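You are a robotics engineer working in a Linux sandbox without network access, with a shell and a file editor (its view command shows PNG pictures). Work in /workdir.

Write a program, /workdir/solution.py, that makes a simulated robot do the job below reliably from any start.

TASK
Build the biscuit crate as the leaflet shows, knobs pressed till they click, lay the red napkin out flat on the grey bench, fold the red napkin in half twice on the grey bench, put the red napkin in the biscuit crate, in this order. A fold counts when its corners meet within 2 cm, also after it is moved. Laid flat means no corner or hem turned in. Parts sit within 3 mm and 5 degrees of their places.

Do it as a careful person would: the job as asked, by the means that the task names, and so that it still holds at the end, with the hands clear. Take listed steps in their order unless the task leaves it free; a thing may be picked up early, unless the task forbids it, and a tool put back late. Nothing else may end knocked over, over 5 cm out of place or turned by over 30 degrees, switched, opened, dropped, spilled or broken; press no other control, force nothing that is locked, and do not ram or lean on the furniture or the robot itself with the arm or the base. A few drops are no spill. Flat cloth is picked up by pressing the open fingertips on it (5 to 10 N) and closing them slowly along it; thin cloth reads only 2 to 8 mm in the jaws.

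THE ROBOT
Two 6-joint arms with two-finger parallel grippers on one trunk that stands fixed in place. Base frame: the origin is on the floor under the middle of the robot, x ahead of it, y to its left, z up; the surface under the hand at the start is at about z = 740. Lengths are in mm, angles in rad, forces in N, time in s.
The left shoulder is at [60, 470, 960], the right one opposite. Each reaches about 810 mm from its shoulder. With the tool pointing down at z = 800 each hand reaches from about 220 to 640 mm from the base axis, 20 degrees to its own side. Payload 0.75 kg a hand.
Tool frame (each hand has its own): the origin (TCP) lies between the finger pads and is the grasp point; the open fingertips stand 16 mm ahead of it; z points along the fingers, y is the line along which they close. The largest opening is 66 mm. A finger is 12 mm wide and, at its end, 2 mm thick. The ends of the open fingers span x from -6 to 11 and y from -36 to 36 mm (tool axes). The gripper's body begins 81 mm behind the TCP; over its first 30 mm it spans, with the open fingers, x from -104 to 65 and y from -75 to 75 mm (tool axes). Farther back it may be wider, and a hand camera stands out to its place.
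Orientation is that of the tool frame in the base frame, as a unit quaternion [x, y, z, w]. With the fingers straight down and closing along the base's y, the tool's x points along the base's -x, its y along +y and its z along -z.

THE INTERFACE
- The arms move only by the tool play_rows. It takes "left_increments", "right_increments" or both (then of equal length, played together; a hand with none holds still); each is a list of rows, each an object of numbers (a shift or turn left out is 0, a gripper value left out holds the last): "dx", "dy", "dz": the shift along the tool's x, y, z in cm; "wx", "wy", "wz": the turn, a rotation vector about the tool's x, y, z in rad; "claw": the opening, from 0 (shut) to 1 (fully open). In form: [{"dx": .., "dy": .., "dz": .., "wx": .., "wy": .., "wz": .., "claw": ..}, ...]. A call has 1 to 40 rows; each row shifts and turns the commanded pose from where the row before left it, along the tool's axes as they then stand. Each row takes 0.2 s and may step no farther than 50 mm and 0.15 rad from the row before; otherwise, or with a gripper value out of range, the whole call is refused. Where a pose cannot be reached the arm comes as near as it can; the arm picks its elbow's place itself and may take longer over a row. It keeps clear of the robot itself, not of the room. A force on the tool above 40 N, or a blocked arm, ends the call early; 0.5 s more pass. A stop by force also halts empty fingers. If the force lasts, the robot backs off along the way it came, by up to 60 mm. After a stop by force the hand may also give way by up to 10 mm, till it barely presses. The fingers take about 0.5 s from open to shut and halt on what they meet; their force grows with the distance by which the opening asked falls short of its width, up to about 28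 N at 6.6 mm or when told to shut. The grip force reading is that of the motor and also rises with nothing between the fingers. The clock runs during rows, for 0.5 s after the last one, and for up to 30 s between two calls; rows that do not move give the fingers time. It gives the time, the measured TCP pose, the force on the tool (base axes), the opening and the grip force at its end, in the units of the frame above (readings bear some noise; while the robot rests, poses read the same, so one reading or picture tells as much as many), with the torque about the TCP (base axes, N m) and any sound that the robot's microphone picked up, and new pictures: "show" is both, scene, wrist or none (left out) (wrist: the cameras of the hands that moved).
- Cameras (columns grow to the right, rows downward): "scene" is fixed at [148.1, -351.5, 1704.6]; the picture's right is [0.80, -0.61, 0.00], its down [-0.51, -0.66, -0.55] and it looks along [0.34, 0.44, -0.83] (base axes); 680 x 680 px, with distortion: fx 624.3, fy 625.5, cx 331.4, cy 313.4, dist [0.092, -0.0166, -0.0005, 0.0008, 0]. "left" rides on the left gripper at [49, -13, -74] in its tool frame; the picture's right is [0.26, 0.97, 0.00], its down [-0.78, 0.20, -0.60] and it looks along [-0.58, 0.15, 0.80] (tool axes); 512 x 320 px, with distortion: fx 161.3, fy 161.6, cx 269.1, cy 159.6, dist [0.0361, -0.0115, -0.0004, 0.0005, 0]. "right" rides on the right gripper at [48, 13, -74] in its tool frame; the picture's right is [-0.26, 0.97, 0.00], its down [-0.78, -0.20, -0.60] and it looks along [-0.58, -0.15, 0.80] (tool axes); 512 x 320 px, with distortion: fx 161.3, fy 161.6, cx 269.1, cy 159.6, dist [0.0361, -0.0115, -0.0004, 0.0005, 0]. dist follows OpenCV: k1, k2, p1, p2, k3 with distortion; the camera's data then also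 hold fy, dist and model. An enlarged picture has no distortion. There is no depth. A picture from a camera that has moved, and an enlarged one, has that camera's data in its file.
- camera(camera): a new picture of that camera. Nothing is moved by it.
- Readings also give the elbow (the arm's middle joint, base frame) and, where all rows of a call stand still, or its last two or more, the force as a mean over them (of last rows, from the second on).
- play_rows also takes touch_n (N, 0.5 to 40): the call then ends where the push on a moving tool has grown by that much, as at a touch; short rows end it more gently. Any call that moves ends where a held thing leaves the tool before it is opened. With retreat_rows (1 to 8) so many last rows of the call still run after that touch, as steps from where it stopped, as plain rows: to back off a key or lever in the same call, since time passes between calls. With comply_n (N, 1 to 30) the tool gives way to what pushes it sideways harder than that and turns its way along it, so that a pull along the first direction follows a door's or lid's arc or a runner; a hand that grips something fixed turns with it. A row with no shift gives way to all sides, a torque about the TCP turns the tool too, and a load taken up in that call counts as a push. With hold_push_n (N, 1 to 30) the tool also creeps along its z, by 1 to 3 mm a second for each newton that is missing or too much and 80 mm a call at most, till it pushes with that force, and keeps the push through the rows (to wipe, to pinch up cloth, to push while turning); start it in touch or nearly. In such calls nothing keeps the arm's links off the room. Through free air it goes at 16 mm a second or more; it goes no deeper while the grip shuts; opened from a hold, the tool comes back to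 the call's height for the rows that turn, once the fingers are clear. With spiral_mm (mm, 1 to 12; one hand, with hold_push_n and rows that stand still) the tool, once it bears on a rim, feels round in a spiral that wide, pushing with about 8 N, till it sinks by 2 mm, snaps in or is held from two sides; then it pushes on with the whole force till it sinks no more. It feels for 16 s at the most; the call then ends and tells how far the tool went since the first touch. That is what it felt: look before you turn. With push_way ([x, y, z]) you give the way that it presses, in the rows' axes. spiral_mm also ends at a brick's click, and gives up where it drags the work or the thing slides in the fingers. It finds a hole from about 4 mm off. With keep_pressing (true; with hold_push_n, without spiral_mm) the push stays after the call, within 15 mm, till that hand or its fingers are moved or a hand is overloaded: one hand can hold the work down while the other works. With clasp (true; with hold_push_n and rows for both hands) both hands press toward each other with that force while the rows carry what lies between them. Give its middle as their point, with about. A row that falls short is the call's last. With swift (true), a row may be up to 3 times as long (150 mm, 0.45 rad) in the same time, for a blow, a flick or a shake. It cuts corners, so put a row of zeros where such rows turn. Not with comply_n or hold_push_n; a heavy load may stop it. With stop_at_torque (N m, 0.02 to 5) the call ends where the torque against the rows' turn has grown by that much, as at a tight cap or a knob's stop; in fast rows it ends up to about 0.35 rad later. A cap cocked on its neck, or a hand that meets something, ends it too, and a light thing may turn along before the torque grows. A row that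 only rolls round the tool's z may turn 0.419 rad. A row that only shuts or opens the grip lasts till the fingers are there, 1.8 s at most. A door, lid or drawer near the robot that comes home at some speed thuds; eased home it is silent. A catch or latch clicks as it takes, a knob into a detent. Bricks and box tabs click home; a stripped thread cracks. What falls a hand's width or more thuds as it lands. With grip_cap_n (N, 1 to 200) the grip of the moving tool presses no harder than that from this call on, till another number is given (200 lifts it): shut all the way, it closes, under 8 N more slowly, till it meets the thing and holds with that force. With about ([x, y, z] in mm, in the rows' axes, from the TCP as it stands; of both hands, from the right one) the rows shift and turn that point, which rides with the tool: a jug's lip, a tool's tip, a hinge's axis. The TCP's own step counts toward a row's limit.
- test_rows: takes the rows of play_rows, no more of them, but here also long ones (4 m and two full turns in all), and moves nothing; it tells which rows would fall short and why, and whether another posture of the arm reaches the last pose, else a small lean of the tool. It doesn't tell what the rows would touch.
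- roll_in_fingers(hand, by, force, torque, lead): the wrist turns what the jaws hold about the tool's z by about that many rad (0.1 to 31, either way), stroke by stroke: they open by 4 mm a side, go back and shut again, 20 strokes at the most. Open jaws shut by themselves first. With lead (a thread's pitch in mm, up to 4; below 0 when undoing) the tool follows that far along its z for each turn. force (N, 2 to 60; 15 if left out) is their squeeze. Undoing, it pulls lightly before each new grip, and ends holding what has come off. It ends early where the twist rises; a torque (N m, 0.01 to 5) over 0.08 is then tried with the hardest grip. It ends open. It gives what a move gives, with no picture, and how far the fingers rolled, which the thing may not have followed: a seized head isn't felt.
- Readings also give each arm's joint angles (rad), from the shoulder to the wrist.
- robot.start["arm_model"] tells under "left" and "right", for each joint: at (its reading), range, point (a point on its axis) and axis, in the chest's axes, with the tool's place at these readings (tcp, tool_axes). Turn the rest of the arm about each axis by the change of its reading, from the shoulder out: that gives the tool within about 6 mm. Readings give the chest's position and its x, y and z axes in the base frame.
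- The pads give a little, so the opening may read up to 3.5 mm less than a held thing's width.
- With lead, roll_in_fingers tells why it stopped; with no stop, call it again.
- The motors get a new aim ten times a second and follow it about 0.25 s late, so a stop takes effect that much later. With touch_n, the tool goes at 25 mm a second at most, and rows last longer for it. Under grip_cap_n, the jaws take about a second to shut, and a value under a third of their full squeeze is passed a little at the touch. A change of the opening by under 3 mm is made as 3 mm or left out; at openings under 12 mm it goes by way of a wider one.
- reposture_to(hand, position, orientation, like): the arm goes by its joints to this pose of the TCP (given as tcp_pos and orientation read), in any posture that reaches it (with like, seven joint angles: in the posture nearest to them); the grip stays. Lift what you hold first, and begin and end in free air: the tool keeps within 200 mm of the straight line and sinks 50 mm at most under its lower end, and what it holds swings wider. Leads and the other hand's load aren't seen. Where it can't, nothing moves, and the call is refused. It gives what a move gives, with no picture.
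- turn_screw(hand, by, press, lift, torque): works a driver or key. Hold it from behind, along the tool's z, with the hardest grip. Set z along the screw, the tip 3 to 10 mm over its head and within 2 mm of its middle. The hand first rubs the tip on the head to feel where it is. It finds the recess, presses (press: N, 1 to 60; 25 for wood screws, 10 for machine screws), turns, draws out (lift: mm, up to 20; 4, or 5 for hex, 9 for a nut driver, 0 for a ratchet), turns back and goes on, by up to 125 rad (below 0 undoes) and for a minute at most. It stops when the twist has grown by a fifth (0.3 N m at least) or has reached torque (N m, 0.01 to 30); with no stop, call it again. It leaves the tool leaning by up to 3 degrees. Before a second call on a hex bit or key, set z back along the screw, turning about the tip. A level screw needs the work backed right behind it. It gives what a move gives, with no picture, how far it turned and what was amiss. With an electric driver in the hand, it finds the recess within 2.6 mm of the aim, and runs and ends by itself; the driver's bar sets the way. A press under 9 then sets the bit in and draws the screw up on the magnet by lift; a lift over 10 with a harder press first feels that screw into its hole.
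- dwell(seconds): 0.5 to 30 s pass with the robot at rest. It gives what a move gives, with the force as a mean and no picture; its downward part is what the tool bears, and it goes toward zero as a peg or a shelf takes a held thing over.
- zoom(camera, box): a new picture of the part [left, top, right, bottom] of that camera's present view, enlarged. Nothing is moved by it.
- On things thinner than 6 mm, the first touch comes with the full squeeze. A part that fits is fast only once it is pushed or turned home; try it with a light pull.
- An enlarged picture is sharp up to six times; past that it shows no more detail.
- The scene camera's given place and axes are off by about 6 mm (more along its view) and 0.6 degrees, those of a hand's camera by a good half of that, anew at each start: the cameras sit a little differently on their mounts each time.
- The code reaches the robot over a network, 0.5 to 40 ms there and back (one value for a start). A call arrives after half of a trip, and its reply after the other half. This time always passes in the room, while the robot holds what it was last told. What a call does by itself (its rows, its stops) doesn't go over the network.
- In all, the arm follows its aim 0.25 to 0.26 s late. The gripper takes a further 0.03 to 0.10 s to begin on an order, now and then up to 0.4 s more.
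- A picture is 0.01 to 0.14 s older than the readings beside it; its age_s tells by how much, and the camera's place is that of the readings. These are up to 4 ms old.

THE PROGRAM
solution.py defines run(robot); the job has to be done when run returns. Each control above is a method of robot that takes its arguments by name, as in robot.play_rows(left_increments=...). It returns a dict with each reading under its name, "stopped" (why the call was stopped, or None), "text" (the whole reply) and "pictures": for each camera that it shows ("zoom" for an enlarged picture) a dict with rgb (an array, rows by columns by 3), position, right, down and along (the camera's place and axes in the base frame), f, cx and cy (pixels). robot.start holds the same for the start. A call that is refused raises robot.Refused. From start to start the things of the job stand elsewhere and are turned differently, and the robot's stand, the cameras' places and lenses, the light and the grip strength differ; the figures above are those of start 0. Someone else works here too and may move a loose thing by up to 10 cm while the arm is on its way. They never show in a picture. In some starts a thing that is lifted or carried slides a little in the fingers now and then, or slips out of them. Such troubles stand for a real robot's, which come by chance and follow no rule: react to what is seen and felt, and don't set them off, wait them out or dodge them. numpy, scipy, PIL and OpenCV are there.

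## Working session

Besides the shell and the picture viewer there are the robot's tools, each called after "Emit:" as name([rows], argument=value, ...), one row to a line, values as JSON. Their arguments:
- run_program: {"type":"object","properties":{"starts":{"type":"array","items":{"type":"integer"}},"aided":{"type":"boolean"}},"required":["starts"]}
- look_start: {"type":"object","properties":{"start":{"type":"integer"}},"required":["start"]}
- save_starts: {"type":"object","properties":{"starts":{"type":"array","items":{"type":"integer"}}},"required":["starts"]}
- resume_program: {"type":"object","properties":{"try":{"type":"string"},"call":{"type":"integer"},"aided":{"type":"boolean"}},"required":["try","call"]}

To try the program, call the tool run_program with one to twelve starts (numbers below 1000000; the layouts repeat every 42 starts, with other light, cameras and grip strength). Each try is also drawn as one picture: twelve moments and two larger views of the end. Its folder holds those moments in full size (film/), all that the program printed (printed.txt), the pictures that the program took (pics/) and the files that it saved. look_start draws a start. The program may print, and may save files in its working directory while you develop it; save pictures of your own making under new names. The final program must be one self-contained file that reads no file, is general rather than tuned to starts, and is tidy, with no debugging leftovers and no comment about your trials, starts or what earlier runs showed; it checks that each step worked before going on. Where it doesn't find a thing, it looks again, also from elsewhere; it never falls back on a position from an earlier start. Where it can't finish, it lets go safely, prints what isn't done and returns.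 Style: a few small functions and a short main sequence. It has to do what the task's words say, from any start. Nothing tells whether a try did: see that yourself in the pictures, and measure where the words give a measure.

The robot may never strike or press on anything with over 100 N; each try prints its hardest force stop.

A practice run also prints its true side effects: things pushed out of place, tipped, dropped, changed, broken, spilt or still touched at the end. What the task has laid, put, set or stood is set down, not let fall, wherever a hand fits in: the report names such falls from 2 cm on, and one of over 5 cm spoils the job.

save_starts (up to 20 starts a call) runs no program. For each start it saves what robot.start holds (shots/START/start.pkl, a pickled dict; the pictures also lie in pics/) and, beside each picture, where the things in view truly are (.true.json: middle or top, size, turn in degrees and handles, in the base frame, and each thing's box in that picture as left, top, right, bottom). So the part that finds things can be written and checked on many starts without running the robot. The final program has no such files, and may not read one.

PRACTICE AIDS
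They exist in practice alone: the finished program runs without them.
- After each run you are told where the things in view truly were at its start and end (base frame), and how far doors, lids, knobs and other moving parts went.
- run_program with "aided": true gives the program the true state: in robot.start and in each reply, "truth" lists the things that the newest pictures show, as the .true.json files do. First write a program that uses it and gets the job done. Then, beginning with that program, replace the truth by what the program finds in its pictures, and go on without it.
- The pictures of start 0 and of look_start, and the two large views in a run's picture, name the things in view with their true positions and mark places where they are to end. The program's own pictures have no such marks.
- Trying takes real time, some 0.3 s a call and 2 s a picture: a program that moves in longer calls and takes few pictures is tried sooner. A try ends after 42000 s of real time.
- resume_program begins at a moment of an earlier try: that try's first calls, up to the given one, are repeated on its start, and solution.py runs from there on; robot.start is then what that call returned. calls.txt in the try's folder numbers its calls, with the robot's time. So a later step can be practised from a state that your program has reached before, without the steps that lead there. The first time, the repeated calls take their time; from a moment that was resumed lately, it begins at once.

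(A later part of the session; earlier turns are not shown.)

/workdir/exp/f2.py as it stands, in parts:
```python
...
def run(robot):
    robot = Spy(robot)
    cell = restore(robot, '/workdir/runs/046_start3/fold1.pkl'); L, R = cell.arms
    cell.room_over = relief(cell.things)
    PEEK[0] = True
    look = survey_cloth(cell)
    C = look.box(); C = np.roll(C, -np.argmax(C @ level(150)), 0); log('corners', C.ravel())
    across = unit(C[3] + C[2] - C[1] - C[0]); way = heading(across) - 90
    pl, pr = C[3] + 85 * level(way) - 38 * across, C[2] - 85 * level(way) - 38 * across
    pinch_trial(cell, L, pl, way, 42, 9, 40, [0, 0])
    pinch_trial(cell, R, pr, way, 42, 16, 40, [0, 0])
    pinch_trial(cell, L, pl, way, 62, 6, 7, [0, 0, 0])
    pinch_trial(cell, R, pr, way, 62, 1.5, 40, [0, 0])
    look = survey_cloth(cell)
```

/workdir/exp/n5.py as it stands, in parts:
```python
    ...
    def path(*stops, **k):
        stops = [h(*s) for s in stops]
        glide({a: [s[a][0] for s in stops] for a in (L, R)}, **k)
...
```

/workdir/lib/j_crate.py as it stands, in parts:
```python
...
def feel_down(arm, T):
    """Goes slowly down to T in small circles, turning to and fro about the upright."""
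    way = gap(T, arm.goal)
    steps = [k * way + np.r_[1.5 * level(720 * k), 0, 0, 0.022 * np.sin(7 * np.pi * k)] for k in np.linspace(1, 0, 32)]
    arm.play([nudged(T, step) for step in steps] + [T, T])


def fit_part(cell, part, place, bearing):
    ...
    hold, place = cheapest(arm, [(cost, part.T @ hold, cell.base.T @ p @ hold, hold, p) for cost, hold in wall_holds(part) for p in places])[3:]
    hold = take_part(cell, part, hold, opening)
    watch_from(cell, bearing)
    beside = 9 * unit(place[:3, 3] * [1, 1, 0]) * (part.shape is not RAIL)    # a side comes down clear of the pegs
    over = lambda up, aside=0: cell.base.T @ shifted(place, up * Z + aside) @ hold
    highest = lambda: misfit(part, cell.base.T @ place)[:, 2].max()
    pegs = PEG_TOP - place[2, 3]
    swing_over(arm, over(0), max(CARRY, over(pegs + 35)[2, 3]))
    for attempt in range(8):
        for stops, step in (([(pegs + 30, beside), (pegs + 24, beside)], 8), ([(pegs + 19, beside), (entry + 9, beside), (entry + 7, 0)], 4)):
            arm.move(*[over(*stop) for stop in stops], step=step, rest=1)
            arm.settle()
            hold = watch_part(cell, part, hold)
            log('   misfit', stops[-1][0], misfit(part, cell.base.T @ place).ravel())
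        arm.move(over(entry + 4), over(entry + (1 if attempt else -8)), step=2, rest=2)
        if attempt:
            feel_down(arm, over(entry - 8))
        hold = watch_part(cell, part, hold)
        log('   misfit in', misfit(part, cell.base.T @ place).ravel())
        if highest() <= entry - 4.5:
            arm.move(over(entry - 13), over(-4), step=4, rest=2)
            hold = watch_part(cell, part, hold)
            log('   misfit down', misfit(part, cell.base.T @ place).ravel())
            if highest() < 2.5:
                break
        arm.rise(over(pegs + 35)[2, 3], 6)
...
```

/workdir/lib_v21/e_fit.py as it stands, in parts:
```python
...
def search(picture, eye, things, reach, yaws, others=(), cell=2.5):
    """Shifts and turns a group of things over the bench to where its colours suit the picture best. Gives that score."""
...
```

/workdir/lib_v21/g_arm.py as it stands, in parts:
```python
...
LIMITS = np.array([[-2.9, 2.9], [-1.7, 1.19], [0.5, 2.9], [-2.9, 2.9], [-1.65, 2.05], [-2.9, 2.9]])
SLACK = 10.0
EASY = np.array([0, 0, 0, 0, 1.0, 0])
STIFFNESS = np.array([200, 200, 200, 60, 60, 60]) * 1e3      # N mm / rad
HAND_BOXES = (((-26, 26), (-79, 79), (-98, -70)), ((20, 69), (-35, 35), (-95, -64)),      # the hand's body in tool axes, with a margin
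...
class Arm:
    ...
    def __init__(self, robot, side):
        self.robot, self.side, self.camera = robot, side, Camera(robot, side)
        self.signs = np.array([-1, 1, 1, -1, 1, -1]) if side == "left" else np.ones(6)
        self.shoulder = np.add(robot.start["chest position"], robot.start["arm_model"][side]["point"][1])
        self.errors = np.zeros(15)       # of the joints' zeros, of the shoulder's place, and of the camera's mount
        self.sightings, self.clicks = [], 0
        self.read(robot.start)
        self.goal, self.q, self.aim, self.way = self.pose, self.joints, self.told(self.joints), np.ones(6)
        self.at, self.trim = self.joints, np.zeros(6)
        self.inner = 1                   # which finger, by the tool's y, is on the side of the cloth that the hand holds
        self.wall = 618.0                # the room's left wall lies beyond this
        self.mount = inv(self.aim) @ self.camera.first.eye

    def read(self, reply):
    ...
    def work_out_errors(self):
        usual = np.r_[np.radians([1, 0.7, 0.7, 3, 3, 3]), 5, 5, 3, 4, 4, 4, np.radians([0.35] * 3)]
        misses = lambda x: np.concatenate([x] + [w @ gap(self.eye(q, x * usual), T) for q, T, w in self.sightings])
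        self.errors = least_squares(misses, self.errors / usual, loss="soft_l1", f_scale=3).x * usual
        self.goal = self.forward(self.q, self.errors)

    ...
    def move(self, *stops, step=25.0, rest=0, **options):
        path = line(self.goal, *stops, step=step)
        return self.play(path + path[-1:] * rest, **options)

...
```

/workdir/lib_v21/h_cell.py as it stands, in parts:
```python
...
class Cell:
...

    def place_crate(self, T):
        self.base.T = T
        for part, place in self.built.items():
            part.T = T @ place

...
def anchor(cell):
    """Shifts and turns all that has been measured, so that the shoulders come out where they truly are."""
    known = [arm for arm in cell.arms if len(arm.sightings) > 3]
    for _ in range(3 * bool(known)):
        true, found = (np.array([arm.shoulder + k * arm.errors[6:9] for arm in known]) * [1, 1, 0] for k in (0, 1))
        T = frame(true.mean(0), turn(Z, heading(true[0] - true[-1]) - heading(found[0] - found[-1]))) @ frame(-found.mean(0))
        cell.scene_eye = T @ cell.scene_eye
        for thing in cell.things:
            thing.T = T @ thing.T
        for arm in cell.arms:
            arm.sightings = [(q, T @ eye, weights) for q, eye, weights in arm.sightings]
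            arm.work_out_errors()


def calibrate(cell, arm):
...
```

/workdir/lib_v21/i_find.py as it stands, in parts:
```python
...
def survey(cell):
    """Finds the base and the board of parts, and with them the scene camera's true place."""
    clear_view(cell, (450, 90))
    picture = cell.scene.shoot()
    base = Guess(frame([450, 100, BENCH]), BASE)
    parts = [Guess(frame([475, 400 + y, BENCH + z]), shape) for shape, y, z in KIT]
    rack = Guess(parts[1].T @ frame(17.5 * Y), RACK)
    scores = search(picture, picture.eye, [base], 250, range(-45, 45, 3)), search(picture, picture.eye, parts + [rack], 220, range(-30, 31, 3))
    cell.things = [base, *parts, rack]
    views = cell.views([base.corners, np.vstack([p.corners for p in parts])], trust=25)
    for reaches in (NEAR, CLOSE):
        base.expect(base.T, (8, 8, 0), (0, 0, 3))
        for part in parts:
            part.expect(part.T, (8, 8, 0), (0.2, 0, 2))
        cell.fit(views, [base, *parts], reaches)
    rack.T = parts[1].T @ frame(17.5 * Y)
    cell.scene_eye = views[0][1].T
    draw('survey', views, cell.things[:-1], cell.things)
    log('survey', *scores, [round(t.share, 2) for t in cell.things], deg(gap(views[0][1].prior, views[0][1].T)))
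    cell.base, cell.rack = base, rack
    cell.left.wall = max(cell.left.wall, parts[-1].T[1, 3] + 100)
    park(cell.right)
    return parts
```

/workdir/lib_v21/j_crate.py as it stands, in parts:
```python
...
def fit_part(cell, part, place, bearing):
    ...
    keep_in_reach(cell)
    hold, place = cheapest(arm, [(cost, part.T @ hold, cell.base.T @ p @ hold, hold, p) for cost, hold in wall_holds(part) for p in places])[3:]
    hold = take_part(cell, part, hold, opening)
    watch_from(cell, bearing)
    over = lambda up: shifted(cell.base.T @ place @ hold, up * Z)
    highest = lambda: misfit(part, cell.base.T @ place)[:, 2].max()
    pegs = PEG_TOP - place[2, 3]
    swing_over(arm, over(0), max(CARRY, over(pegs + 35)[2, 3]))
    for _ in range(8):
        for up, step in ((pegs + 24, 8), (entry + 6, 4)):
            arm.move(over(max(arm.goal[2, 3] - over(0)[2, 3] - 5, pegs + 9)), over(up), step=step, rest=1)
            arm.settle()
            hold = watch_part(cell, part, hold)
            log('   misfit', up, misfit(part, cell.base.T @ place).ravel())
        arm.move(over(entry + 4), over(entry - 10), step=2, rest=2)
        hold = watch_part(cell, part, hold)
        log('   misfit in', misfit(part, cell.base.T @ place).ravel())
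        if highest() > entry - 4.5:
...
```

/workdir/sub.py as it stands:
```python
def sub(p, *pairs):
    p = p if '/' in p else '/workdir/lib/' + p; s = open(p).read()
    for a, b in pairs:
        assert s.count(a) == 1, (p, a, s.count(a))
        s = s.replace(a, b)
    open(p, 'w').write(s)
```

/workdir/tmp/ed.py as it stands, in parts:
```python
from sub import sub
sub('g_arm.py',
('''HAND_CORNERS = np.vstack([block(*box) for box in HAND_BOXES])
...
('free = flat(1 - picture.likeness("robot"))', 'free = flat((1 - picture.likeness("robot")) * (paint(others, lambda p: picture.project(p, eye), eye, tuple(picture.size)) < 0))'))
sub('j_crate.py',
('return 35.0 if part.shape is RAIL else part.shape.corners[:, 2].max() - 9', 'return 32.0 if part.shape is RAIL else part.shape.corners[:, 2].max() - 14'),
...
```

```bash
cd /workdir; cat > tmp/e.py <<'E'
import sys; sys.path.insert(0,'/workdir')
from sub import sub
sub('j_crate.py',
('''        arm.move(over(entry + 4), over(entry + (1 if attempt else -8)), step=2, rest=2)
        if attempt:
            feel_down(arm, over(entry - 8))
''','''        arm.move(over(entry + 4), over(entry + 2), step=2, rest=1)
        feel_down(arm, over(entry - 8))
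'''),("    for attempt in range(8):\n        for stops","    for _ in range(8):\n        for stops"))
sub('i_find.py',("    cell.left.wall = max(cell.left.wall, parts[-1].T[1, 3] + 100)\n","    cell.note_wall()\n"))
sub('h_cell.py',("    def place_crate(self, T):\n",'''    def note_wall(self):
        """The room's left wall lies beyond the board of parts."""
        self.left.wall = max(WALL, self.rack.T[1, 3] + 234)

    def place_crate(self, T):
'''),("            arm.work_out_errors()\n","            arm.work_out_errors()\n    cell.note_wall()\n"))
sub('g_arm.py',("        self.wall = 618.0                # the room's left wall lies beyond this\n","        self.wall = WALL\n"),
("SLACK = 10.0\n","SLACK = 10.0\nWALL = 618.0                             # the room's left wall lies beyond this\n"))
E
python3 tmp/e.py; cat tmp/f2.py | head -40; python3 tmp/f2.py 166 | cut -c1-220; python3 tmp/f2.py 165 | cut -c1-220
```

```text
import re,numpy as np,sys,glob
np.set_printoptions(precision=0,suppress=True,linewidth=200)
for d in sorted(glob.glob('runs/%s_*/'%sys.argv[1])):
    L=open(d+'log.txt').read().split('\n')
    for i,l in enumerate(L):
        if 'NAP apex' in l:
            a=max(j for j in range(i) if 'NAP laid2' in L[j]); b=min([j for j in range(i,len(L)) if 'NAP out' in L[j]],default=i)
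            get=lambda l: np.array(eval(re.search(r'(\[\[.*\]\])',l).group(1)),float)
            C=get(L[a]); near=np.argsort(C[:,0])[:2]; far=np.argsort(C[:,0])[2:]
            E=get(L[b]); order=list(far[np.argsort(C[far,2],kind='stable')])+list(near[np.argsort(-C[near,2],kind='stable')])
            print('==',d,L[a][:11])
            for l in L[a:b+1]:
                if 'NAP' in l: print('  ',l.split('NAP')[1].split()[0].ljust(8), get(l)[order].astype(int).tolist(), l.split()[-1])
                elif re.search('far edge|SCOOPED|edges|straddle|JAM|STOP',l): print('     ',re.sub(r'array|np.float64|\s+',' ',l[10:])[:170])
== runs/166_start100/ 1019 #779  
   laid2    [[625, -89, 741], [635, -86, 741], [293, -90, 747], [304, -90, 741]] 748.00
       edges ( ([287.2, 58.7, 741. ]), 0.2590133474358533) ( ([289. , -39.8, 741. ]), 0.2590133474358533) [288.7 58.7 741. ] [290.5 -39.8 741. ]
       straddle [ 1.8 0.2 -0.1 0.8] [ 0.9 0.3 -0. 1.2]
       STOP play_rows stopped in row 15 (right hand): the held thing left the tool; the commanded pose is now the measured one
       STOP play_rows stopped in row 1 (right hand): the held thing left the tool; the commanded pose is now the measured one
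       STOP play_rows stopped in row 1 (left hand): the held thing left the tool; the commanded pose is now the measured one
       SCOOPED 48 [4.6, 2.2] [2.9, 3.8] [32.1, 1.0]
   scooped  [[609, -86, 741], [618, -83, 741], [322, -82, 782], [325, -70, 764]] 792.00
   apex     [[609, -86, 741], [618, -83, 741], [528, -86, 797], [532, -69, 782]] 812.00
       far edge [624.3 60.7 741. ] [607.8 60.6 741. ]
       far edge [629.1 -38.8 741. ] [610.6 -38.9 741. ]
   down     [[611, -86, 741], [620, -83, 741], [560, -85, 759], [563, -67, 747]] 778.00
   out      [[612, -87, 741], [619, -85, 741], [619, -87, 755], [593, -67, 766]] 766.00
== runs/166_start100/ 1757 #1179 
   laid2    [[627, -94, 741], [619, -91, 749], [291, -91, 748], [293, -93, 748]] 750.00
       edges ( ([288., 55., 741.]), -0.5085290682320968) ( ([288., -40., 741.]), -0.5085290682320968) [288.5 55. 741. ] [286.5 -40. 741. ]
       straddle [ 2. 0.1 -0.2 0.7] [ 0.8 1. -0.1 1.4]
       STOP play_rows stopped in row 7 (right hand): the held thing left the tool; the commanded pose is now the measured one
       STOP play_rows stopped in row 8 (left hand): the held thing left the tool; the commanded pose is now the measured one
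       STOP play_rows stopped in row 1 (left hand): the held thing left the tool; the commanded pose is now the measured one
       STOP play_rows stopped in row 6 (right hand): the held thing left the tool; the commanded pose is now the measured one
       SCOOPED 48 [3.5, 4.2] [3.4, 4.1] [31.4, 2.4]
   scooped  [[610, -94, 741], [602, -91, 749], [314, -81, 773], [311, -80, 765]] 783.00
   apex     [[610, -94, 741], [602, -91, 749], [525, -90, 801], [515, -85, 792]] 812.00
       far edge [627. 54. 741.] [609.5 54.2 741. ]
       far edge [625. -45. 741.] [606.5 -44.8 741. ]
   down     [[611, -95, 741], [603, -91, 749], [547, -86, 768], [546, -83, 761]] 779.00
   out      [[612, -95, 741], [604, -95, 742], [625, -94, 741], [612, -94, 750]] 762.00
== runs/166_start101/ 1869 #1296 
   laid2    [[622, -95, 741], [625, -94, 741], [295, -93, 750], [287, -93, 741]] 750.00
       edges ( ([285.5, 60.9, 741. ]), 0.6227568271919914) ( ([286.6, -44.9, 741. ]), 0.6227568271919914) [283. 60.8 741. ] [285.1 -45. 741. ]
       straddle [ 0.5 0.8 -0. 1.3] [0.7 0.4 0.1 1.5]
       STOP play_rows stopped in row 15 (right hand): the held thing left the tool; the commanded pose is now the measured one
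       STOP play_rows stopped in row 4 (right hand): the held thing left the tool; the commanded pose is now the measured one
       SCOOPED 48 [3.9, 5.1] [3.9, 4.3] [2.1, 0.3]
   scooped  [[613, -89, 741], [616, -88, 741], [333, -88, 793], [318, -85, 766]] 793.00
   apex     [[613, -89, 741], [616, -88, 741], [529, -92, 813], [520, -85, 787]] 816.00
       far edge [624.1 65.5 741. ] [609.6 65.4 741. ]
       far edge [627.3 -42.2 741. ] [613.8 -42.4 741. ]
   down     [[613, -89, 741], [616, -88, 741], [567, -94, 780], [557, -84, 750]] 780.00
   out      [[613, -89, 741], [616, -88, 741], [610, -95, 741], [612, -90, 747]] 761.00
== runs/166_start104/ 1583 #1190 
   laid2    [[615, -93, 741], [615, -91, 744], [279, -80, 743], [281, -81, 741]] 759.00
       edges ( ([291.2, 55.2, 741. ]), -1.7103531810885995) ( ([285.7, -36.7, 741. ]), -1.7103531810885995) [290.7 55.3 741. ] [284.2 -36.6 741. ]
       straddle [ 2.2 0.2 -0.1 1.2] [-0.5 0.1 -0. 1. ]
       STOP play_rows stopped in row 5 (right hand): the held thing left the tool; the commanded pose is now the measured one
       SCOOPED 48 [2.7, 4.6] [2.7, 4.2] [27.9, 2.7]
   scooped  [[603, -88, 741], [603, -86, 744], [313, -77, 777], [312, -72, 762]] 793.00
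   apex     [[602, -89, 741], [602, -87, 744], [517, -86, 797], [517, -78, 783]] 816.00
       far edge [624.2 49.8 741. ] [612.7 50.1 741. ]
       far edge [623.4 -51.3 741. ] [606. -50.7 741. ]
   down     [[601, -90, 741], [601, -87, 744], [548, -85, 758], [554, -78, 747]] 784.00
   out      [[600, -95, 741], [601, -93, 742], [609, -91, 748], [590, -86, 759]] 765.00
== runs/166_start84/ 1067 #811  
   laid2    [[621, -103, 741], [612, -101, 742], [286, -91, 741], [289, -93, 741]] 749.00
       edges ( ([291.9, 60.2, 741. ]), -1.613541507530158) ( ([290.3, -39.6, 741. ]), -1.613541507530158) [292.4 60.2 741. ] [292.8 -39.7 741. ]
       straddle [ 2.5 0.2 -0.4 0.9] [ 1.1 1. -0.1 1.8]
       STOP play_rows stopped in row 15 (right hand): the held thing left the tool; the commanded pose is now the measured one
       SCOOPED 48 [5.2, 6.0] [4.9, 6.2] [4.8, 7.6]
   scooped  [[610, -99, 741], [597, -100, 741], [319, -71, 797], [309, -75, 771]] 797.00
   apex     [[610, -99, 741], [597, -100, 741], [516, -83, 816], [500, -75, 791]] 816.00
       far edge [629.5 51.7 741. ] [616. 52. 741.]
       far edge [625.8 -50.1 741. ] [615.3 -49.8 741. ]
   down     [[611, -99, 741], [600, -99, 741], [550, -87, 776], [539, -74, 753]] 777.00
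   out      [[634, -95, 741], [623, -97, 741], [640, -91, 746], [621, -92, 762]] 767.00
== runs/166_start84/ 2367 #1520 
   laid2    [[614, -109, 745], [614, -96, 752], [283, -88, 742], [282, -90, 741]] 754.00
       edges ( ([290.8, 61.9, 741. ]), -3.3742015035060655) ( ([285.2, -36.1, 741. ]), -3.3742015035060655) [292.3 61.8 741. ] [287.7 -36.3 741. ]
       straddle [2.2 0.5 0.1 1.3] [1.1 0.8 0.1 1.9]
       STOP play_rows stopped in row 5 (right hand): the held thing left the tool; the commanded pose is now the measured one
       SCOOPED 48 [5.2, 4.3] [4.9, 4.2] [5.5, 1.5]
   scooped  [[604, -105, 745], [601, -93, 752], [309, -87, 773], [304, -87, 764]] 786.00
   apex     [[604, -105, 745], [601, -93, 752], [511, -102, 802], [496, -92, 786]] 804.00
       far edge [628. 44.5 741. ] [616.6 45.2 741. ]
       far edge [621.1 -58.4 741. ] [611.6 -57.9 741. ]
   down     [[606, -105, 746], [604, -93, 752], [549, -105, 759], [543, -99, 746]] 773.00
   out      [[605, -108, 745], [604, -100, 744], [610, -105, 746], [588, -109, 759]] 761.00
== runs/166_start85/ 1324 #951  
   laid2    [[626, -83, 741], [624, -79, 742], [293, -84, 745], [298, -81, 745]] 751.00
       edges ( ([287.3, 59.7, 741. ]), -0.3736743307492873) ( ([285.9, -40.7, 741. ]), -0.3736743307492873) [286.8 59.7 741. ] [289.4 -40.8 741. ]
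       straddle [0.7 0.6 0.2 1.6] [ 0.6 0.4 -0.2 1.1]
       STOP play_rows stopped in row 15 (right hand): the held thing left the tool; the commanded pose is now the measured one
       STOP play_rows stopped in row 5 (right hand): the held thing left the tool; the commanded pose is now the measured one
       SCOOPED 48 [3.8, 5.7] [3.5, 4.1] [0.6, 2.8]
   scooped  [[615, -79, 741], [612, -76, 742], [322, -66, 773], [340, -75, 761]] 781.00
   apex     [[615, -79, 741], [612, -76, 742], [519, -66, 792], [538, -75, 783]] 807.00
       far edge [626.4 58. 741. ] [609.9 58.1 741. ]
       far edge [626.5 -43.5 741. ] [611. -43.4 741. ]
   down     [[616, -79, 741], [613, -76, 742], [555, -63, 767], [568, -74, 753]] 775.00
   out      [[616, -79, 741], [612, -76, 742], [601, -82, 763], [610, -84, 761]] 763.00
== runs/166_start85/ 2124 #1420 
   laid2    [[621, -83, 741], [626, -79, 750], [297, -76, 743], [288, -75, 741]] 750.00
       edges ( ([290.2, 66.6, 741. ]), -1.7548533121443117) ( ([295.6, -32.6, 741. ]), -1.7548533121443117) [286.7 66.7 741. ] [287.1 -32.4 741. ]
       straddle [0.7 0.8 0.3 1.6] [ 0.6 0.6 -0.1 1.1]
       JAM left 9.70
       STOP play_rows stopped in row 4 (left hand): the held thing left the tool; the commanded pose is now the measured one
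       SCOOPED 48 [8.1, 6.2] [3.2, 5.4] [24.2, 5.9]
   scooped  [[611, -81, 741], [615, -77, 750], [311, -65, 766], [321, -73, 756]] 781.00
   apex     [[611, -81, 741], [615, -77, 750], [509, -70, 793], [524, -78, 781]] 807.00
       far edge [626.6 56.8 741. ] [614.1 57.2 741. ]
       far edge [621. -43.1 741. ] [611.5 -42.8 741. ]
   down     [[611, -83, 741], [615, -80, 748], [552, -71, 752], [563, -76, 746]] 776.00
   out      [[611, -83, 741], [615, -81, 745], [611, -80, 751], [597, -79, 762]] 762.00
== runs/166_start86/ 1490 #1047 
   laid2    [[621, -108, 743], [613, -107, 746], [296, -82, 749], [286, -84, 741]] 752.00
       edges ( ([291.3, 63.8, 741. ]), -3.6991480283500766) ( ([281.6, -38.8, 741. ]), -3.6991480283500766) [291.8 63.8 741. ] [281.1 -38.7 741. ]
       straddle [ 0.9 0.2 -0.3 0.8] [-0.3 0.4 -0.2 0.8]
       JAM right 10.20
       STOP play_rows stopped in row 5 (right hand): the held thing left the tool; the commanded pose is now the measured one
       SCOOPED 48 [6.2, 11.0] [4.6, 4.0] [4.8, 0.9]
   scooped  [[609, -110, 742], [600, -109, 746], [333, -74, 784], [308, -76, 757]] 784.00
   apex     [[609, -110, 742], [600, -109, 746], [534, -87, 811], [512, -90, 784]] 815.00
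       far edge [627.9 40.1 741. ] [613.4 41. 741. ]
       far edge [620.5 -58.7 741. ] [605.1 -57.7 741. ]
   down     [[609, -110, 742], [601, -109, 746], [565, -90, 777], [543, -78, 765]] 781.00
   out      [[611, -109, 741], [601, -110, 744], [607, -99, 743], [602, -105, 753]] 758.00
== runs/166_start86/ 2476 #1610 
   laid2    [[630, -98, 741], [618, -95, 742], [291, -72, 746], [294, -88, 741]] 753.00
       edges ( ([291.6, 59.3, 741. ]), -1.1814720192984878) ( ([286.9, -40.8, 741. ]), -1.1814720192984878) [292.1 59.2 741. ] [283.4 -40.7 741. ]
       straddle [0.7 0.6 0. 1.2] [-0.2 0.3 -0.4 0.7]
       STOP play_rows stopped in row 15 (right hand): the held thing left the tool; the commanded pose is now the measured one
       JAM left 10.90
       SCOOPED 48 [11.5, 2.6] [13.1, 2.6] [8.3, 26.7]
   scooped  [[619, -96, 741], [607, -94, 742], [333, -68, 772], [321, -68, 752]] 793.00
       STOP play_rows stopped in row 6 (right hand): the held thing left the tool; the commanded pose is now the measured one
   apex     [[619, -96, 741], [607, -94, 742], [536, -74, 795], [523, -77, 783]] 817.00
       far edge [627.9 53.3 741. ] [616.4 53.6 741. ]
       far edge [626.1 -48.8 741. ] [613.6 -48.5 741. ]
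   down     [[619, -96, 741], [607, -94, 742], [572, -75, 760], [558, -74, 754]] 785.00
   out      [[619, -96, 741], [608, -95, 742], [629, -79, 741], [604, -81, 760]] 766.00
== runs/166_start87/ 1234 #945  
   laid2    [[621, -91, 741], [608, -94, 757], [281, -85, 741], [292, -86, 741]] 757.00
       edges ( ([290.6, 59.5, 741. ]), -2.4299594341093567) ( ([287.2, -38.2, 741. ]), -2.4299594341093567) [290.1 59.5 741. ] [287.7 -38.2 741. ]
       straddle [ 3.8 0.1 -0. 1. ] [-0.8 1. -0.1 1.6]
       STOP play_rows stopped in row 15 (right hand): the held thing left the tool; the commanded pose is now the measured one
       SCOOPED 48 [2.0, 3.7] [2.0, 3.4] [33.3, 1.5]
   scooped  [[604, -95, 741], [591, -99, 757], [314, -68, 784], [312, -62, 759]] 793.00
   apex     [[604, -95, 741], [591, -99, 757], [517, -79, 808], [514, -68, 783]] 818.00
       far edge [630.6 46.6 741. ] [615.1 47.2 741. ]
       far edge [628.1 -54.2 741. ] [609.6 -53.4 741. ]
   down     [[603, -100, 741], [590, -103, 757], [545, -82, 769], [543, -64, 750]] 782.00
   out      [[600, -109, 741], [588, -111, 753], [589, -94, 763], [580, -68, 764]] 775.00
== runs/166_start87/ 2461 #1602 
   laid2    [[616, -91, 741], [609, -86, 756], [278, -82, 747], [281, -85, 741]] 756.00
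       edges ( ([290.2, 60.5, 741. ]), -1.8965621650658824) ( ([287.2, -37.8, 741. ]), -1.8965621650658824) [288.7 60.5 741. ] [285.7 -37.8 741. ]
       straddle [ 3.7 0. -0. 0.9] [-0.8 1. -0. 1.6]
       STOP play_rows stopped in row 15 (left hand): the held thing left the tool; the commanded pose is now the measured one
       STOP play_rows stopped in row 1 (right hand): the held thing left the tool; the commanded pose is now the measured one
       SCOOPED 48 [4.8, 2.4] [4.8, 2.0] [6.0, 32.4]
   scooped  [[601, -90, 741], [587, -88, 756], [313, -70, 783], [305, -57, 770]] 794.00
   apex     [[601, -90, 741], [587, -88, 756], [514, -78, 804], [506, -65, 793]] 816.00
       far edge [627.9 49.3 741. ] [612.4 49.8 741. ]
       far edge [624.9 -49. 741. ] [607.4 -48.4 741. ]
   down     [[604, -90, 741], [591, -88, 757], [542, -80, 764], [536, -68, 756]] 780.00
   out      [[605, -93, 741], [595, -94, 750], [643, -84, 747], [627, -82, 762]] 767.00
== runs/166_start91/ 1426 #1052 
   laid2    [[615, -95, 743], [619, -95, 743], [288, -82, 751], [283, -84, 744]] 751.00
       edges ( ([288.1, 60. , 741. ]), -1.8490004479332647) ( ([285.1, -38.1, 741. ]), -1.8490004479332647) [288.6 60. 741. ] [287.6 -38.1 741. ]
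       straddle [1.4 0.1 0.1 1. ] [-0.3 0.7 0. 1.6]
       STOP play_rows stopped in row 7 (left hand): the held thing left the tool; the commanded pose is now the measured one
       STOP play_rows stopped in row 8 (right hand): the force on the tool passed its limit at 54 N (the readings are from after the stop); the commanded pose is now the me
       STOP play_rows stopped in row 1 (right hand): the held thing left the tool; the commanded pose is now the measured one
       SCOOPED 48 [3.6, 5.4] [3.3, 5.4] [3.8, 6.7]
   scooped  [[597, -98, 744], [585, -106, 747], [291, -61, 779], [286, -64, 759]] 786.00
   apex     [[597, -98, 744], [585, -106, 747], [508, -68, 800], [506, -76, 781]] 810.00
       far edge [628. 48.5 741. ] [607.6 49.2 741. ]
       far edge [625.1 -48.5 741. ] [603.6 -47.8 741. ]
   down     [[597, -98, 744], [585, -106, 747], [535, -72, 764], [537, -77, 745]] 777.00
   out      [[601, -96, 741], [589, -105, 744], [614, -74, 741], [593, -74, 768]] 768.00
< truncated lines 185-243 >
...14, -81, 741], [608, -79, 742], [322, -78, 775], [324, -73, 762]] 780.00
   apex     [[614, -81, 741], [608, -79, 742], [522, -81, 793], [525, -74, 781]] 807.00
       far edge [626.2 61.5 741. ] [611.7 61.7 741. ]
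       far edge [624.4 -39. 741. ] [612.9 -38.8 741. ]
   down     [[615, -82, 741], [609, -80, 742], [561, -81, 753], [567, -73, 745]] 775.00
   out      [[619, -83, 741], [614, -82, 742], [632, -79, 741], [612, -83, 753]] 763.00
== runs/165_start50/ 1580 #1072 
   laid2    [[628, -84, 744], [620, -94, 750], [297, -84, 747], [287, -83, 741]] 753.00
       edges ( ([290. , 65.8, 741. ]), -1.6366857216588477) ( ([286.4, -41.5, 741. ]), -1.6366857216588477) [288.5 65.9 741. ] [285.9 -41.4 741. ]
       straddle [0.6 0.5 0.1 1.3] [0.3 0.5 0.1 1.2]
       STOP play_rows stopped in row 5 (right hand): the held thing left the tool; the commanded pose is now the measured one
       JAM left 7.20
       SCOOPED 48 [3.9, 3.9] [4.2, 4.2] [7.5, 7.6]
   scooped  [[614, -85, 744], [608, -95, 749], [305, -75, 776], [314, -81, 760]] 782.00
   apex     [[614, -85, 744], [608, -95, 749], [517, -79, 793], [529, -84, 776]] 810.00
       far edge [623.6 52.2 741. ] [610.1 52.6 741. ]
       far edge [630.1 -47.2 741. ] [614.6 -46.8 741. ]
   down     [[615, -85, 744], [609, -95, 749], [549, -77, 758], [562, -84, 744]] 777.00
   out      [[615, -85, 743], [609, -96, 747], [615, -89, 744], [613, -88, 751]] 755.00
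== runs/165_start53/ 1429 #987  
   laid2    [[616, -90, 744], [626, -92, 746], [286, -85, 743], [291, -86, 741]] 748.00
       edges ( ([288.6, 65.1, 741. ]), -0.8495537516422689) ( ([286.9, -35.8, 741. ]), -0.8495537516422689) [289.1 65.1 741. ] [286.4 -35.8 741. ]
       straddle [ 2.4 0.3 -0.3 0.8] [0.9 0.4 0. 1.2]
       STOP play_rows stopped in row 5 (right hand): the held thing left the tool; the commanded pose is now the measured one
       SCOOPED 48 [3.0, 2.2] [2.8, 2.2] [14.1, 32.7]
   scooped  [[602, -85, 743], [613, -86, 746], [312, -76, 769], [320, -74, 771]] 788.00
   apex     [[601, -85, 743], [613, -86, 746], [517, -79, 787], [525, -77, 790]] 814.00
       far edge [626.4 60.6 741. ] [611.9 60.8 741. ]
       far edge [626.8 -41.3 741. ] [611.3 -41.1 741. ]
   down     [[603, -86, 743], [614, -87, 746], [553, -78, 748], [559, -77, 753]] 781.00
   out      [[621, -81, 743], [632, -79, 746], [618, -87, 751], [599, -79, 757]] 770.00
== runs/165_start53/ 1955 #1285 
   laid2    [[622, -93, 745], [626, -94, 745], [290, -91, 748], [296, -90, 741]] 750.00
       edges ( ([285.6, 59.9, 741. ]), -0.4944112395326795) ( ([286.3, -38.3, 741. ]), -0.4944112395326795) [286.1 59.9 741. ] [286.8 -38.3 741. ]
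       straddle [ 2.4 0.2 -0.3 0.9] [ 0.9 0.5 -0. 1.3]
       JAM left 8.50
       JAM right 8.50
       SCOOPED 48 [4.8, 3.8] [4.8, 3.8] [6.8, 7.1]
   scooped  [[607, -90, 745], [613, -90, 745], [320, -88, 768], [319, -83, 755]] 784.00
   apex     [[607, -90, 745], [613, -90, 745], [522, -91, 791], [520, -84, 778]] 813.00
       far edge [626.4 59. 741. ] [611.9 59.1 741. ]
       far edge [624. -43.2 741. ] [611.5 -43.1 741. ]
   down     [[608, -90, 745], [613, -90, 745], [557, -88, 752], [560, -84, 745]] 782.00
   out      [[608, -91, 744], [614, -90, 744], [615, -92, 752], [589, -96, 756]] 762.00
== runs/165_start57/ 1245 #924  
   laid2    [[617, -99, 741], [618, -98, 741], [287, -85, 752], [282, -87, 741]] 752.00
       edges ( ([287.3, 64.2, 741. ]), -1.5093640966646977) ( ([287.4, -33.5, 741. ]), -1.5093640966646977) [288.8 64.2 741. ] [287.9 -33.5 741. ]
       straddle [ 0.7 0.5 -0.1 1.4] [1.2 0.9 0.2 1.7]
       STOP play_rows stopped in row 15 (right hand): the force on the tool passed its limit at 48 N (the readings are from after the stop); the commanded pose is now the m
       STOP play_rows stopped in row 2 (right hand): the held thing left the tool; the commanded pose is now the measured one
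       SCOOPED 48 [4.0, 4.8] [4.0, 5.5] [6.7, 8.6]
   scooped  [[600, -99, 741], [601, -97, 741], [285, -73, 775], [298, -82, 759]] 781.00
   apex     [[599, -99, 741], [600, -97, 742], [505, -85, 793], [524, -90, 780]] 809.00
       far edge [626. 55.3 741. ] [607.5 55.8 741. ]
       far edge [625.1 -42.4 741. ] [605.6 -41.9 741. ]
   down     [[599, -100, 741], [599, -98, 742], [541, -88, 756], [558, -90, 749]] 778.00
   out      [[598, -102, 741], [598, -100, 742], [608, -94, 742], [598, -95, 757]] 760.00
== runs/165_start57/ 1872 #1303 
   laid2    [[617, -100, 743], [616, -97, 744], [288, -91, 749], [284, -91, 747]] 749.00
       edges ( ([290.5, 58.5, 741. ]), -0.9519763274144533) ( ([288.3, -37.7, 741. ]), -0.9519763274144533) [292. 58.4 741. ] [286.8 -37.7 741. ]
       straddle [ 0.7 0.7 -0.1 1.4] [1.3 0.7 0.3 1.7]
       JAM right 8.80
       SCOOPED 48 [3.5, 6.2] [3.3, 5.1] [4.4, 7.3]
   scooped  [[601, -101, 743], [599, -99, 744], [302, -78, 768], [304, -79, 762]] 784.00
   apex     [[601, -102, 743], [599, -99, 744], [503, -87, 791], [506, -88, 785]] 812.00
       far edge [628.8 54.8 741. ] [617.3 55. 741. ]
       far edge [625.6 -45.3 741. ] [609.1 -45. 741. ]
   down     [[601, -104, 743], [599, -101, 744], [539, -86, 752], [541, -75, 747]] 778.00
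   out      [[601, -104, 742], [599, -101, 743], [607, -101, 744], [596, -98, 758]] 761.00
== runs/165_start60/ 1207 #853  
   laid2    [[616, -97, 752], [618, -95, 753], [294, -90, 742], [287, -91, 741]] 753.00
       edges ( ([288.9, 61.7, 741. ]), -1.5722719001409056) ( ([286.3, -39.1, 741. ]), -1.5722719001409056) [288.4 61.7 741. ] [285.8 -39.1 741. ]
       straddle [0.8 0.6 0.4 1.6] [0.7 0.4 0.1 1.2]
       JAM left 10.30
       JAM right 8.20
       SCOOPED 48 [9.3, 4.8] [4.2, 4.4] [7.6, 6.6]
   scooped  [[601, -96, 752], [600, -97, 752], [319, -76, 783], [315, -83, 765]] 796.00
   apex     [[601, -96, 752], [600, -97, 752], [517, -83, 803], [518, -91, 784]] 816.00
       far edge [629.2 52.9 741. ] [610.7 53.4 741. ]
       far edge [624.6 -48.9 741. ] [607.1 -48.4 741. ]
   down     [[602, -96, 752], [600, -97, 752], [548, -85, 766], [554, -91, 747]] 782.00
   out      [[605, -98, 747], [602, -99, 746], [620, -89, 755], [602, -94, 763]] 763.00
== runs/165_start60/ 2225 #1418 
   laid2    [[629, -86, 741], [618, -95, 742], [287, -86, 746], [295, -91, 743]] 758.00
       edges ( ([288.3, 59. , 741. ]), -1.1882602701928318) ( ([285.7, -38.7, 741. ]), -1.1882602701928318) [287.8 59. 741. ] [284.2 -38.7 741. ]
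       straddle [ 1. 0.5 -0. 1.3] [ 0.7 0.4 -0.1 1. ]
       STOP play_rows stopped in row 15 (right hand): the held thing left the tool; the commanded pose is now the measured one
       STOP play_rows stopped in row 1 (left hand): the force on the tool passed its limit at 51 N (the readings are from after the stop); the commanded pose is now the mea
       SCOOPED 48 [5.5, 2.5] [4.2, 2.3] [6.1, 26.1]
   scooped  [[618, -86, 741], [607, -96, 741], [316, -79, 773], [303, -69, 752]] 787.00
   apex     [[618, -86, 741], [607, -96, 742], [528, -82, 791], [520, -69, 769]] 814.00
       far edge [628. 49.9 741. ] [614.5 50.2 741. ]
       far edge [629.5 -43.8 741. ] [616. -43.5 741. ]
   down     [[618, -86, 741], [606, -95, 743], [567, -82, 755], [552, -65, 744]] 783.00
   out      [[618, -86, 741], [609, -96, 741], [636, -89, 741], [605, -92, 766]] 766.00
== runs/165_start64/ 1500 #1024 
   laid2    [[615, -95, 741], [627, -95, 741], [283, -70, 742], [296, -91, 741]] 757.00
       edges ( ([285.2, 64.6, 741. ]), -1.2183948021835795) ( ([282.9, -39.4, 741. ]), -1.2183948021835795) [286.7 64.5 741. ] [283.4 -39.4 741. ]
       straddle [-0.1 1. -0.1 1.4] [0.2 0.9 0.4 1.9]
       STOP play_rows stopped in row 15 (left hand): the force on the tool passed its limit at 49 N (the readings are from after the stop); the commanded pose is now the me
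       JAM left 10.80
       JAM right 9.10
       SCOOPED 48 [11.5, 8.8] [13.6, 8.8] [8.6, 17.9]
   scooped  [[599, -95, 741], [608, -95, 741], [309, -64, 768], [301, -75, 767]] 784.00
   apex     [[599, -95, 741], [608, -95, 741], [529, -70, 788], [520, -80, 785]] 804.00
       far edge [626.2 54.8 741. ] [610.7 55.1 741. ]
       far edge [626.9 -44.2 741. ] [608.4 -43.8 741. ]
   down     [[600, -95, 741], [609, -94, 742], [559, -69, 751], [552, -79, 747]] 771.00
   out      [[600, -96, 741], [609, -95, 741], [602, -81, 752], [608, -90, 755]] 755.00
== runs/165_start64/ 2390 #1529 
   laid2    [[621, -93, 741], [613, -90, 753], [289, -83, 742], [288, -87, 741]] 753.00
       edges ( ([283.7, 59.9, 741. ]), -0.6603538342582654) ( ([284.5, -39.5, 741. ]), -0.6603538342582654) [283.2 59.9 741. ] [286. -39.5 741. ]
       straddle [-0.1 0.7 -0.2 1.3] [0.5 0.4 0.1 1.4]
       STOP play_rows stopped in row 5 (right hand): the held thing left the tool; the commanded pose is now the measured one
       SCOOPED 48 [3.8, 2.8] [4.2, 2.8] [7.0, 1.6]
   scooped  [[609, -91, 741], [600, -88, 753], [320, -67, 791], [302, -70, 771]] 801.00
   apex     [[609, -91, 741], [600, -88, 753], [522, -70, 813], [505, -76, 791]] 824.00
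       far edge [623.6 55.4 741. ] [609.1 55.6 741. ]
       far edge [622.4 -42.9 741. ] [607.9 -42.7 741. ]
   down     [[609, -91, 741], [600, -89, 753], [555, -68, 777], [544, -76, 752]] 789.00
   out      [[607, -96, 741], [600, -93, 752], [626, -77, 745], [604, -85, 750]] 760.00
== runs/165_start66/ 1168 #863  
   laid2    [[619, -95, 741], [618, -95, 742], [283, -85, 741], [284, -87, 741]] 747.00
       edges ( ([285.7, 57.5, 741. ]), -1.01746291123423) ( ([285.6, -39.8, 741. ]), -1.01746291123423) [287.2 57.5 741. ] [287.1 -39.8 741. ]
       straddle [0.5 0.9 0. 1.5] [ 0.4 0.5 -0.1 1.2]
       STOP play_rows stopped in row 15 (right hand): the held thing left the tool; the commanded pose is now the measured one
       SCOOPED 48 [3.2, 3.8] [3.1, 3.6] [13.9, 7.6]
   scooped  [[606, -86, 741], [605, -86, 742], [325, -73, 792], [306, -64, 776]] 792.00
   apex     [[604, -87, 741], [603, -87, 742], [524, -80, 813], [504, -70, 794]] 813.00
       far edge [626.2 53. 741. ] [609.8 53.3 741. ]
       far edge [625.1 -47.3 741. ] [608.6 -47. 741. ]
   down     [[601, -89, 741], [601, -89, 742], [555, -84, 775], [540, -74, 754]] 776.00
   out      [[602, -89, 741], [601, -89, 742], [613, -80, 743], [608, -81, 751]] 768.00
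== runs/165_start66/ 2165 #1406 
   laid2    [[623, -93, 741], [610, -94, 744], [282, -67, 743], [290, -83, 741]] 763.00
       edges ( ([297. , 72.1, 741. ]), -2.5510959486633413) ( ([287.7, -30.1, 741. ]), -2.5510959486633413) [294.5 72.2 741. ] [285.2 -30. 741. ]
       straddle [ 0.6 0.3 -0.3 0.9] [0.3 0.4 0.1 1.3]
       SCOOPED 48 [2.3, 2.9] [2.3, 2.6] [1.5, 14.2]
   scooped  [[609, -91, 741], [596, -91, 744], [320, -41, 804], [297, -59, 762]] 804.00
   apex     [[609, -91, 741], [596, -91, 744], [524, -57, 828], [501, -59, 781]] 828.00
       far edge [628.9 57.3 741. ] [617.4 57.8 741. ]
       far edge [632.5 -45.5 741. ] [615. -44.7 741. ]
   down     [[609, -93, 741], [596, -93, 744], [554, -63, 791], [534, -51, 750]] 791.00
   out      [[608, -93, 741], [597, -94, 742], [627, -88, 741], [571, -101, 769]] 769.00
== runs/165_start72/ 1354 #952  
   laid2    [[625, -90, 741], [628, -86, 748], [290, -86, 741], [294, -91, 741]] 748.00
       edges ( ([285.8, 59. , 741. ]), -0.08475700846110831) ( ([287.6, -38. , 741. ]), -0.08475700846110831) [287.3 59. 741. ] [290.1 -38. 741. ]
       straddle [ 0.9 0.4 -0.1 1.1] [ 1.3 0.9 -0.1 1.5]
       JAM left 9.00
       JAM right 9.20
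       SCOOPED 48 [9.8, 9.5] [3.5, 9.2] [5.1, 17.6]
   scooped  [[615, -88, 741], [617, -84, 748], [308, -63, 756], [316, -74, 789]] 789.00
   apex     [[614, -88, 741], [616, -85, 748], [513, -73, 773], [510, -79, 799]] 814.00
       far edge [624.3 60. 741. ] [613.8 60. 741. ]
       far edge [625.1 -40. 741. ] [615.6 -40. 741. ]
   down     [[614, -89, 741], [616, -87, 747], [548, -77, 745], [551, -83, 762]] 782.00
   out      [[614, -89, 741], [616, -87, 744], [604, -91, 757], [610, -91, 756]] 762.00
== runs/165_start72/ 2157 #1409 
   laid2    [[620, -92, 746], [622, -90, 746], [296, -80, 758], [287, -84, 741]] 758.00
       edges ( ([285.6, 64.2, 741. ]), -0.9110024494654186) ( ([286.3, -32.6, 741. ]), -0.9110024494654186) [286.1 64.2 741. ] [287.8 -32.6 741. ]
       straddle [0.7 0.6 0.2 1.5] [ 1.5 0.6 -0.3 1.3]
       STOP play_rows stopped in row 5 (right hand): the held thing left the tool; the commanded pose is now the measured one
       SCOOPED 48 [2.8, 4.8] [2.8, 5.0] [14.2, 10.4]
   scooped  [[605, -84, 746], [606, -82, 747], [324, -54, 783], [296, -63, 756]] 791.00
   apex     [[605, -84, 746], [606, -82, 746], [531, -61, 800], [513, -75, 772]] 813.00
       far edge [626. 61.3 741. ] [604.5 61.6 741. ]
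       far edge [626.6 -40.5 741. ] [608.1 -40.2 741. ]
   down     [[605, -84, 747], [606, -82, 748], [561, -62, 765], [539, -72, 744]] 781.00
   out      [[606, -85, 741], [606, -83, 742], [596, -69, 743], [601, -79, 764]] 764.00
== runs/165_start79/ 1453 #1066 
   laid2    [[616, -94, 741], [622, -94, 741], [284, -81, 741], [289, -87, 741]] 748.00
       edges ( ([291.3, 60.9, 741. ]), -1.5793014785175516) ( ([286.8, -37.3, 741. ]), -1.5793014785175516) [292.8 60.8 741. ] [288.3 -37.3 741. ]
       straddle [1.8 0.3 0.1 1.2] [ 1.1 0.5 -0. 1.1]
       STOP play_rows stopped in row 15 (left hand): the held thing left the tool; the commanded pose is now the measured one
       JAM right 10.90
       SCOOPED 48 [2.7, 10.9] [2.7, 13.3] [29.0, 8.1]
   scooped  [[605, -88, 741], [612, -89, 741], [297, -67, 742], [317, -84, 776]] 783.00
   apex     [[605, -88, 741], [612, -89, 741], [436, -18, 741], [514, -87, 795]] 809.00
       far edge [629.2 51.5 741. ] [616.7 51.9 741. ]
       far edge [624.8 -46.6 741. ] [613.3 -46.3 741. ]
   down     [[605, -89, 741], [612, -89, 741], [459, -20, 748], [548, -83, 772]] 777.00
   out      [[605, -89, 741], [612, -89, 742], [468, -26, 746], [607, -100, 746]] 773.00
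== runs/165_start79/ 1973 #1357 
   laid2    [[628, -88, 741], [616, -87, 742], [286, -78, 745], [295, -92, 741]] 753.00
       edges ( ([290.5, 54.9, 741. ]), 0.5748123018834511) ( ([288.2, -42.6, 741. ]), 0.5748123018834511) [293. 54.9 741. ] [286.7 -42.6 741. ]
       straddle [1.9 0.4 0. 1.1] [ 0.9 0.6 -0.1 1.3]
       STOP play_rows stopped in row 5 (right hand): the held thing left the tool; the commanded pose is now the measured one
       STOP play_rows stopped in row 6 (right hand): the held thing left the tool; the commanded pose is now the measured one
       SCOOPED 48 [2.7, 3.5] [2.3, 2.3] [1.4, 32.9]
   scooped  [[619, -83, 741], [604, -82, 742], [321, -68, 783], [304, -77, 755]] 788.00
   apex     [[619, -83, 741], [604, -82, 742], [531, -69, 802], [507, -58, 773]] 814.00
       far edge [625.5 60.2 741. ] [615. 60.1 741. ]
       far edge [630.3 -41.2 741. ] [617.8 -41.3 741. ]
   down     [[620, -83, 741], [606, -83, 742], [559, -70, 764], [554, -70, 765]] 780.00
   out      [[618, -84, 741], [605, -85, 742], [641, -64, 749], [610, -89, 756]] 764.00
```

```bash
cd /workdir; cat > tmp/st.py <<'E'
import re,numpy as np,sys,glob
get=lambda l: np.array(eval(re.search(r'(\[\[.*\]\])',l).group(1)),float)
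mx=lambda C: np.linalg.norm(C[:,None]-C,axis=-1).max()
for d in sorted(sum((glob.glob('runs/%s_*/'%a) for a in sys.argv[1].split(',')),[])):
    L=[l for l in open(d+'log.txt').read().split('\n') if 'NAP' in l or 'RETRY' in l or 'STOWED' in l]
    for i,l in enumerate(L):
        if 'NAP apex' in l:
            a=max(j for j in range(i) if 'NAP laid2' in L[j]); C=get(L[a]); o=np.argsort(C[:,0])
            s='%s %s near %2.0f far %2.0f |'%(d[5:-1].replace('start',''),l[:4],mx(C[o[:2]]),mx(C[o[2:]])); last=''
            for m in L[i+2:]:
                if 'NAP round' in m: break
                if 'NAP' not in m: s+=' '+m.split('napkin')[-1][-22:]; break
                t=m.split('NAP')[1].split()[0]
                if t in ('out','laid4','patted','shut','hang','laid','in','stroked'): s+=' %s%.0f'%({'laid4':'','laid':'ld'}.get(t,t[:2]),mx(get(m)))
            print(s)
E
python3 tmp/st.py 165,166
```

```text
165_48 1841 near  8 far  8 | ou37 37  is not neatly folded
165_48 2454 near  7 far  6 | ou24 24 23 21 pa19 19 18 19 19 sh21 ha23 ld25 in20 pa19 st19 2697 #1683 STOWED
165_50 1622 near 12 far 14 | ou13 13 13 12 13 pa14 14 13 14 sh13 ha13 ld13 in23 pa19 st19 1887 #1279 STOWED
165_53 1466 near  5 far 10 | ou35 35  is not neatly folded
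165_53 2006 near  9 far  4 | ou28 28  is not neatly folded
165_57 1281 near 12 far  1 | ou18 18 18 pa16 16 16 19 sh13 ha13 ld12 in17 pa16 st16 1488 #1087 STOWED
165_57 1915 near  4 far  3 | ou18 18 18 pa6 6 7 17 sh12 ha12 ld13 in16 pa13 st13 2123 #1469 STOWED
165_60 1257 near  7 far  3 | ou22 22 22 pa24 24 25 24 24 sh26 ha27 ld25 in23 pa22 st22 1485 #1032 STOWED
165_60 2263 near 10 far 14 | ou40 40  is not neatly folded
165_64 1545 near 25 far 12 | ou19 19 18 pa17 17 17 29 sh29 ha29 ld29 in28 pa22 st22 1767 #1197 STOWED
165_64 2426 near  4 far 15 | ou31 31  is not neatly folded
165_66 1205 near  2 far  1 | ou15 15 16 pa15 15 14 15 sh15 ha16 ld14 in10 pa12 st12 1437 #1039 STOWED
165_66 2201 near 18 far 13 | ou64 64  is not neatly folded
165_72 1399 near  6 far  9 | ou19 19 20 pa16 16 16 33 sh19 ha18 ld19 in28 pa20 st20 1625 #1126 STOWED
165_72 2194 near 20 far  3 | ou24 24 25 pa21 21 21 22 sh23 ha23 ld25 in36 pa26 st26 2419 #1578 STOWED
165_79 1493 near  8 far  6 | ou157 157  is not neatly folded
165_79 2012 near 17 far 12 | ou42 42  is not neatly folded
166_100 1063 near 13 far 10 | ou40 40 's corners do not meet
166_100 1798 near  3 far 12 | ou21 21 21 pa21 21 19 19 20 sh20 ha20 ld19 in21 pa20 st20 ly folded in the crate
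166_101 1908 near 12 far  3 | ou9 9  is not neatly folded
166_104 1621 near  3 far  4 | ou23 23 24 pa16 16 16 17 sh13 ha14 ld12 in15 pa17 st17 ly folded in the crate
166_84 1105 near  4 far  9 | ou25 25 26 30 pa20 20 21 20 sh17 ha18 ld16 in28 pa20 st20 ly folded in the crate
166_84 2405 near  2 far 15 | ou26 26 30 pa26 26 27 27 sh25 ha26 ld28 in32 pa30 st30 ly folded in the crate
166_85 1362 near  6 far  5 | ou27 27 27 pa17 17 18 29 sh21 ha21 ld21 in28 pa17 st17 ly folded in the crate
166_85 2168 near  9 far 11 | ou26 26 26 pa17 17 17 32 sh13 ha13 ld14 in31 pa30 st30 ly folded in the crate
166_86 1534 near 13 far  9 | ou16 16 15 15 pa12 12 13 19 sh11 ha12 ld12 in16 pa17 st17 1770 #1223 STOWED
166_86 2517 near 17 far 12 | ou31 31 's corners do not meet
166_87 1273 near 11 far 21 | ou51 51 's corners do not meet
166_87 2501 near  7 far 17 | ou49 49 's corners do not meet
166_91 1466 near  9 far  4 | ou40 40 39 39 39 pa38 38 37 38 sh40 ha39 ld37 in34 pa33 st33 ly folded in the crate
166_91 2284 near  7 far  6 | ou28 28 's corners do not meet
166_96 1902 near  3 far  7 | ou15 15 16 15 pa15 15 15 15 16 sh13 ha14 ld13 in25 pa23 st23 ly folded in the crate
166_96 2718 near  8 far  4 | ou18 18 18 pa15 15 15 27 sh11 ha12 ld11 in20 pa16 st16 ly folded in the crate
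```

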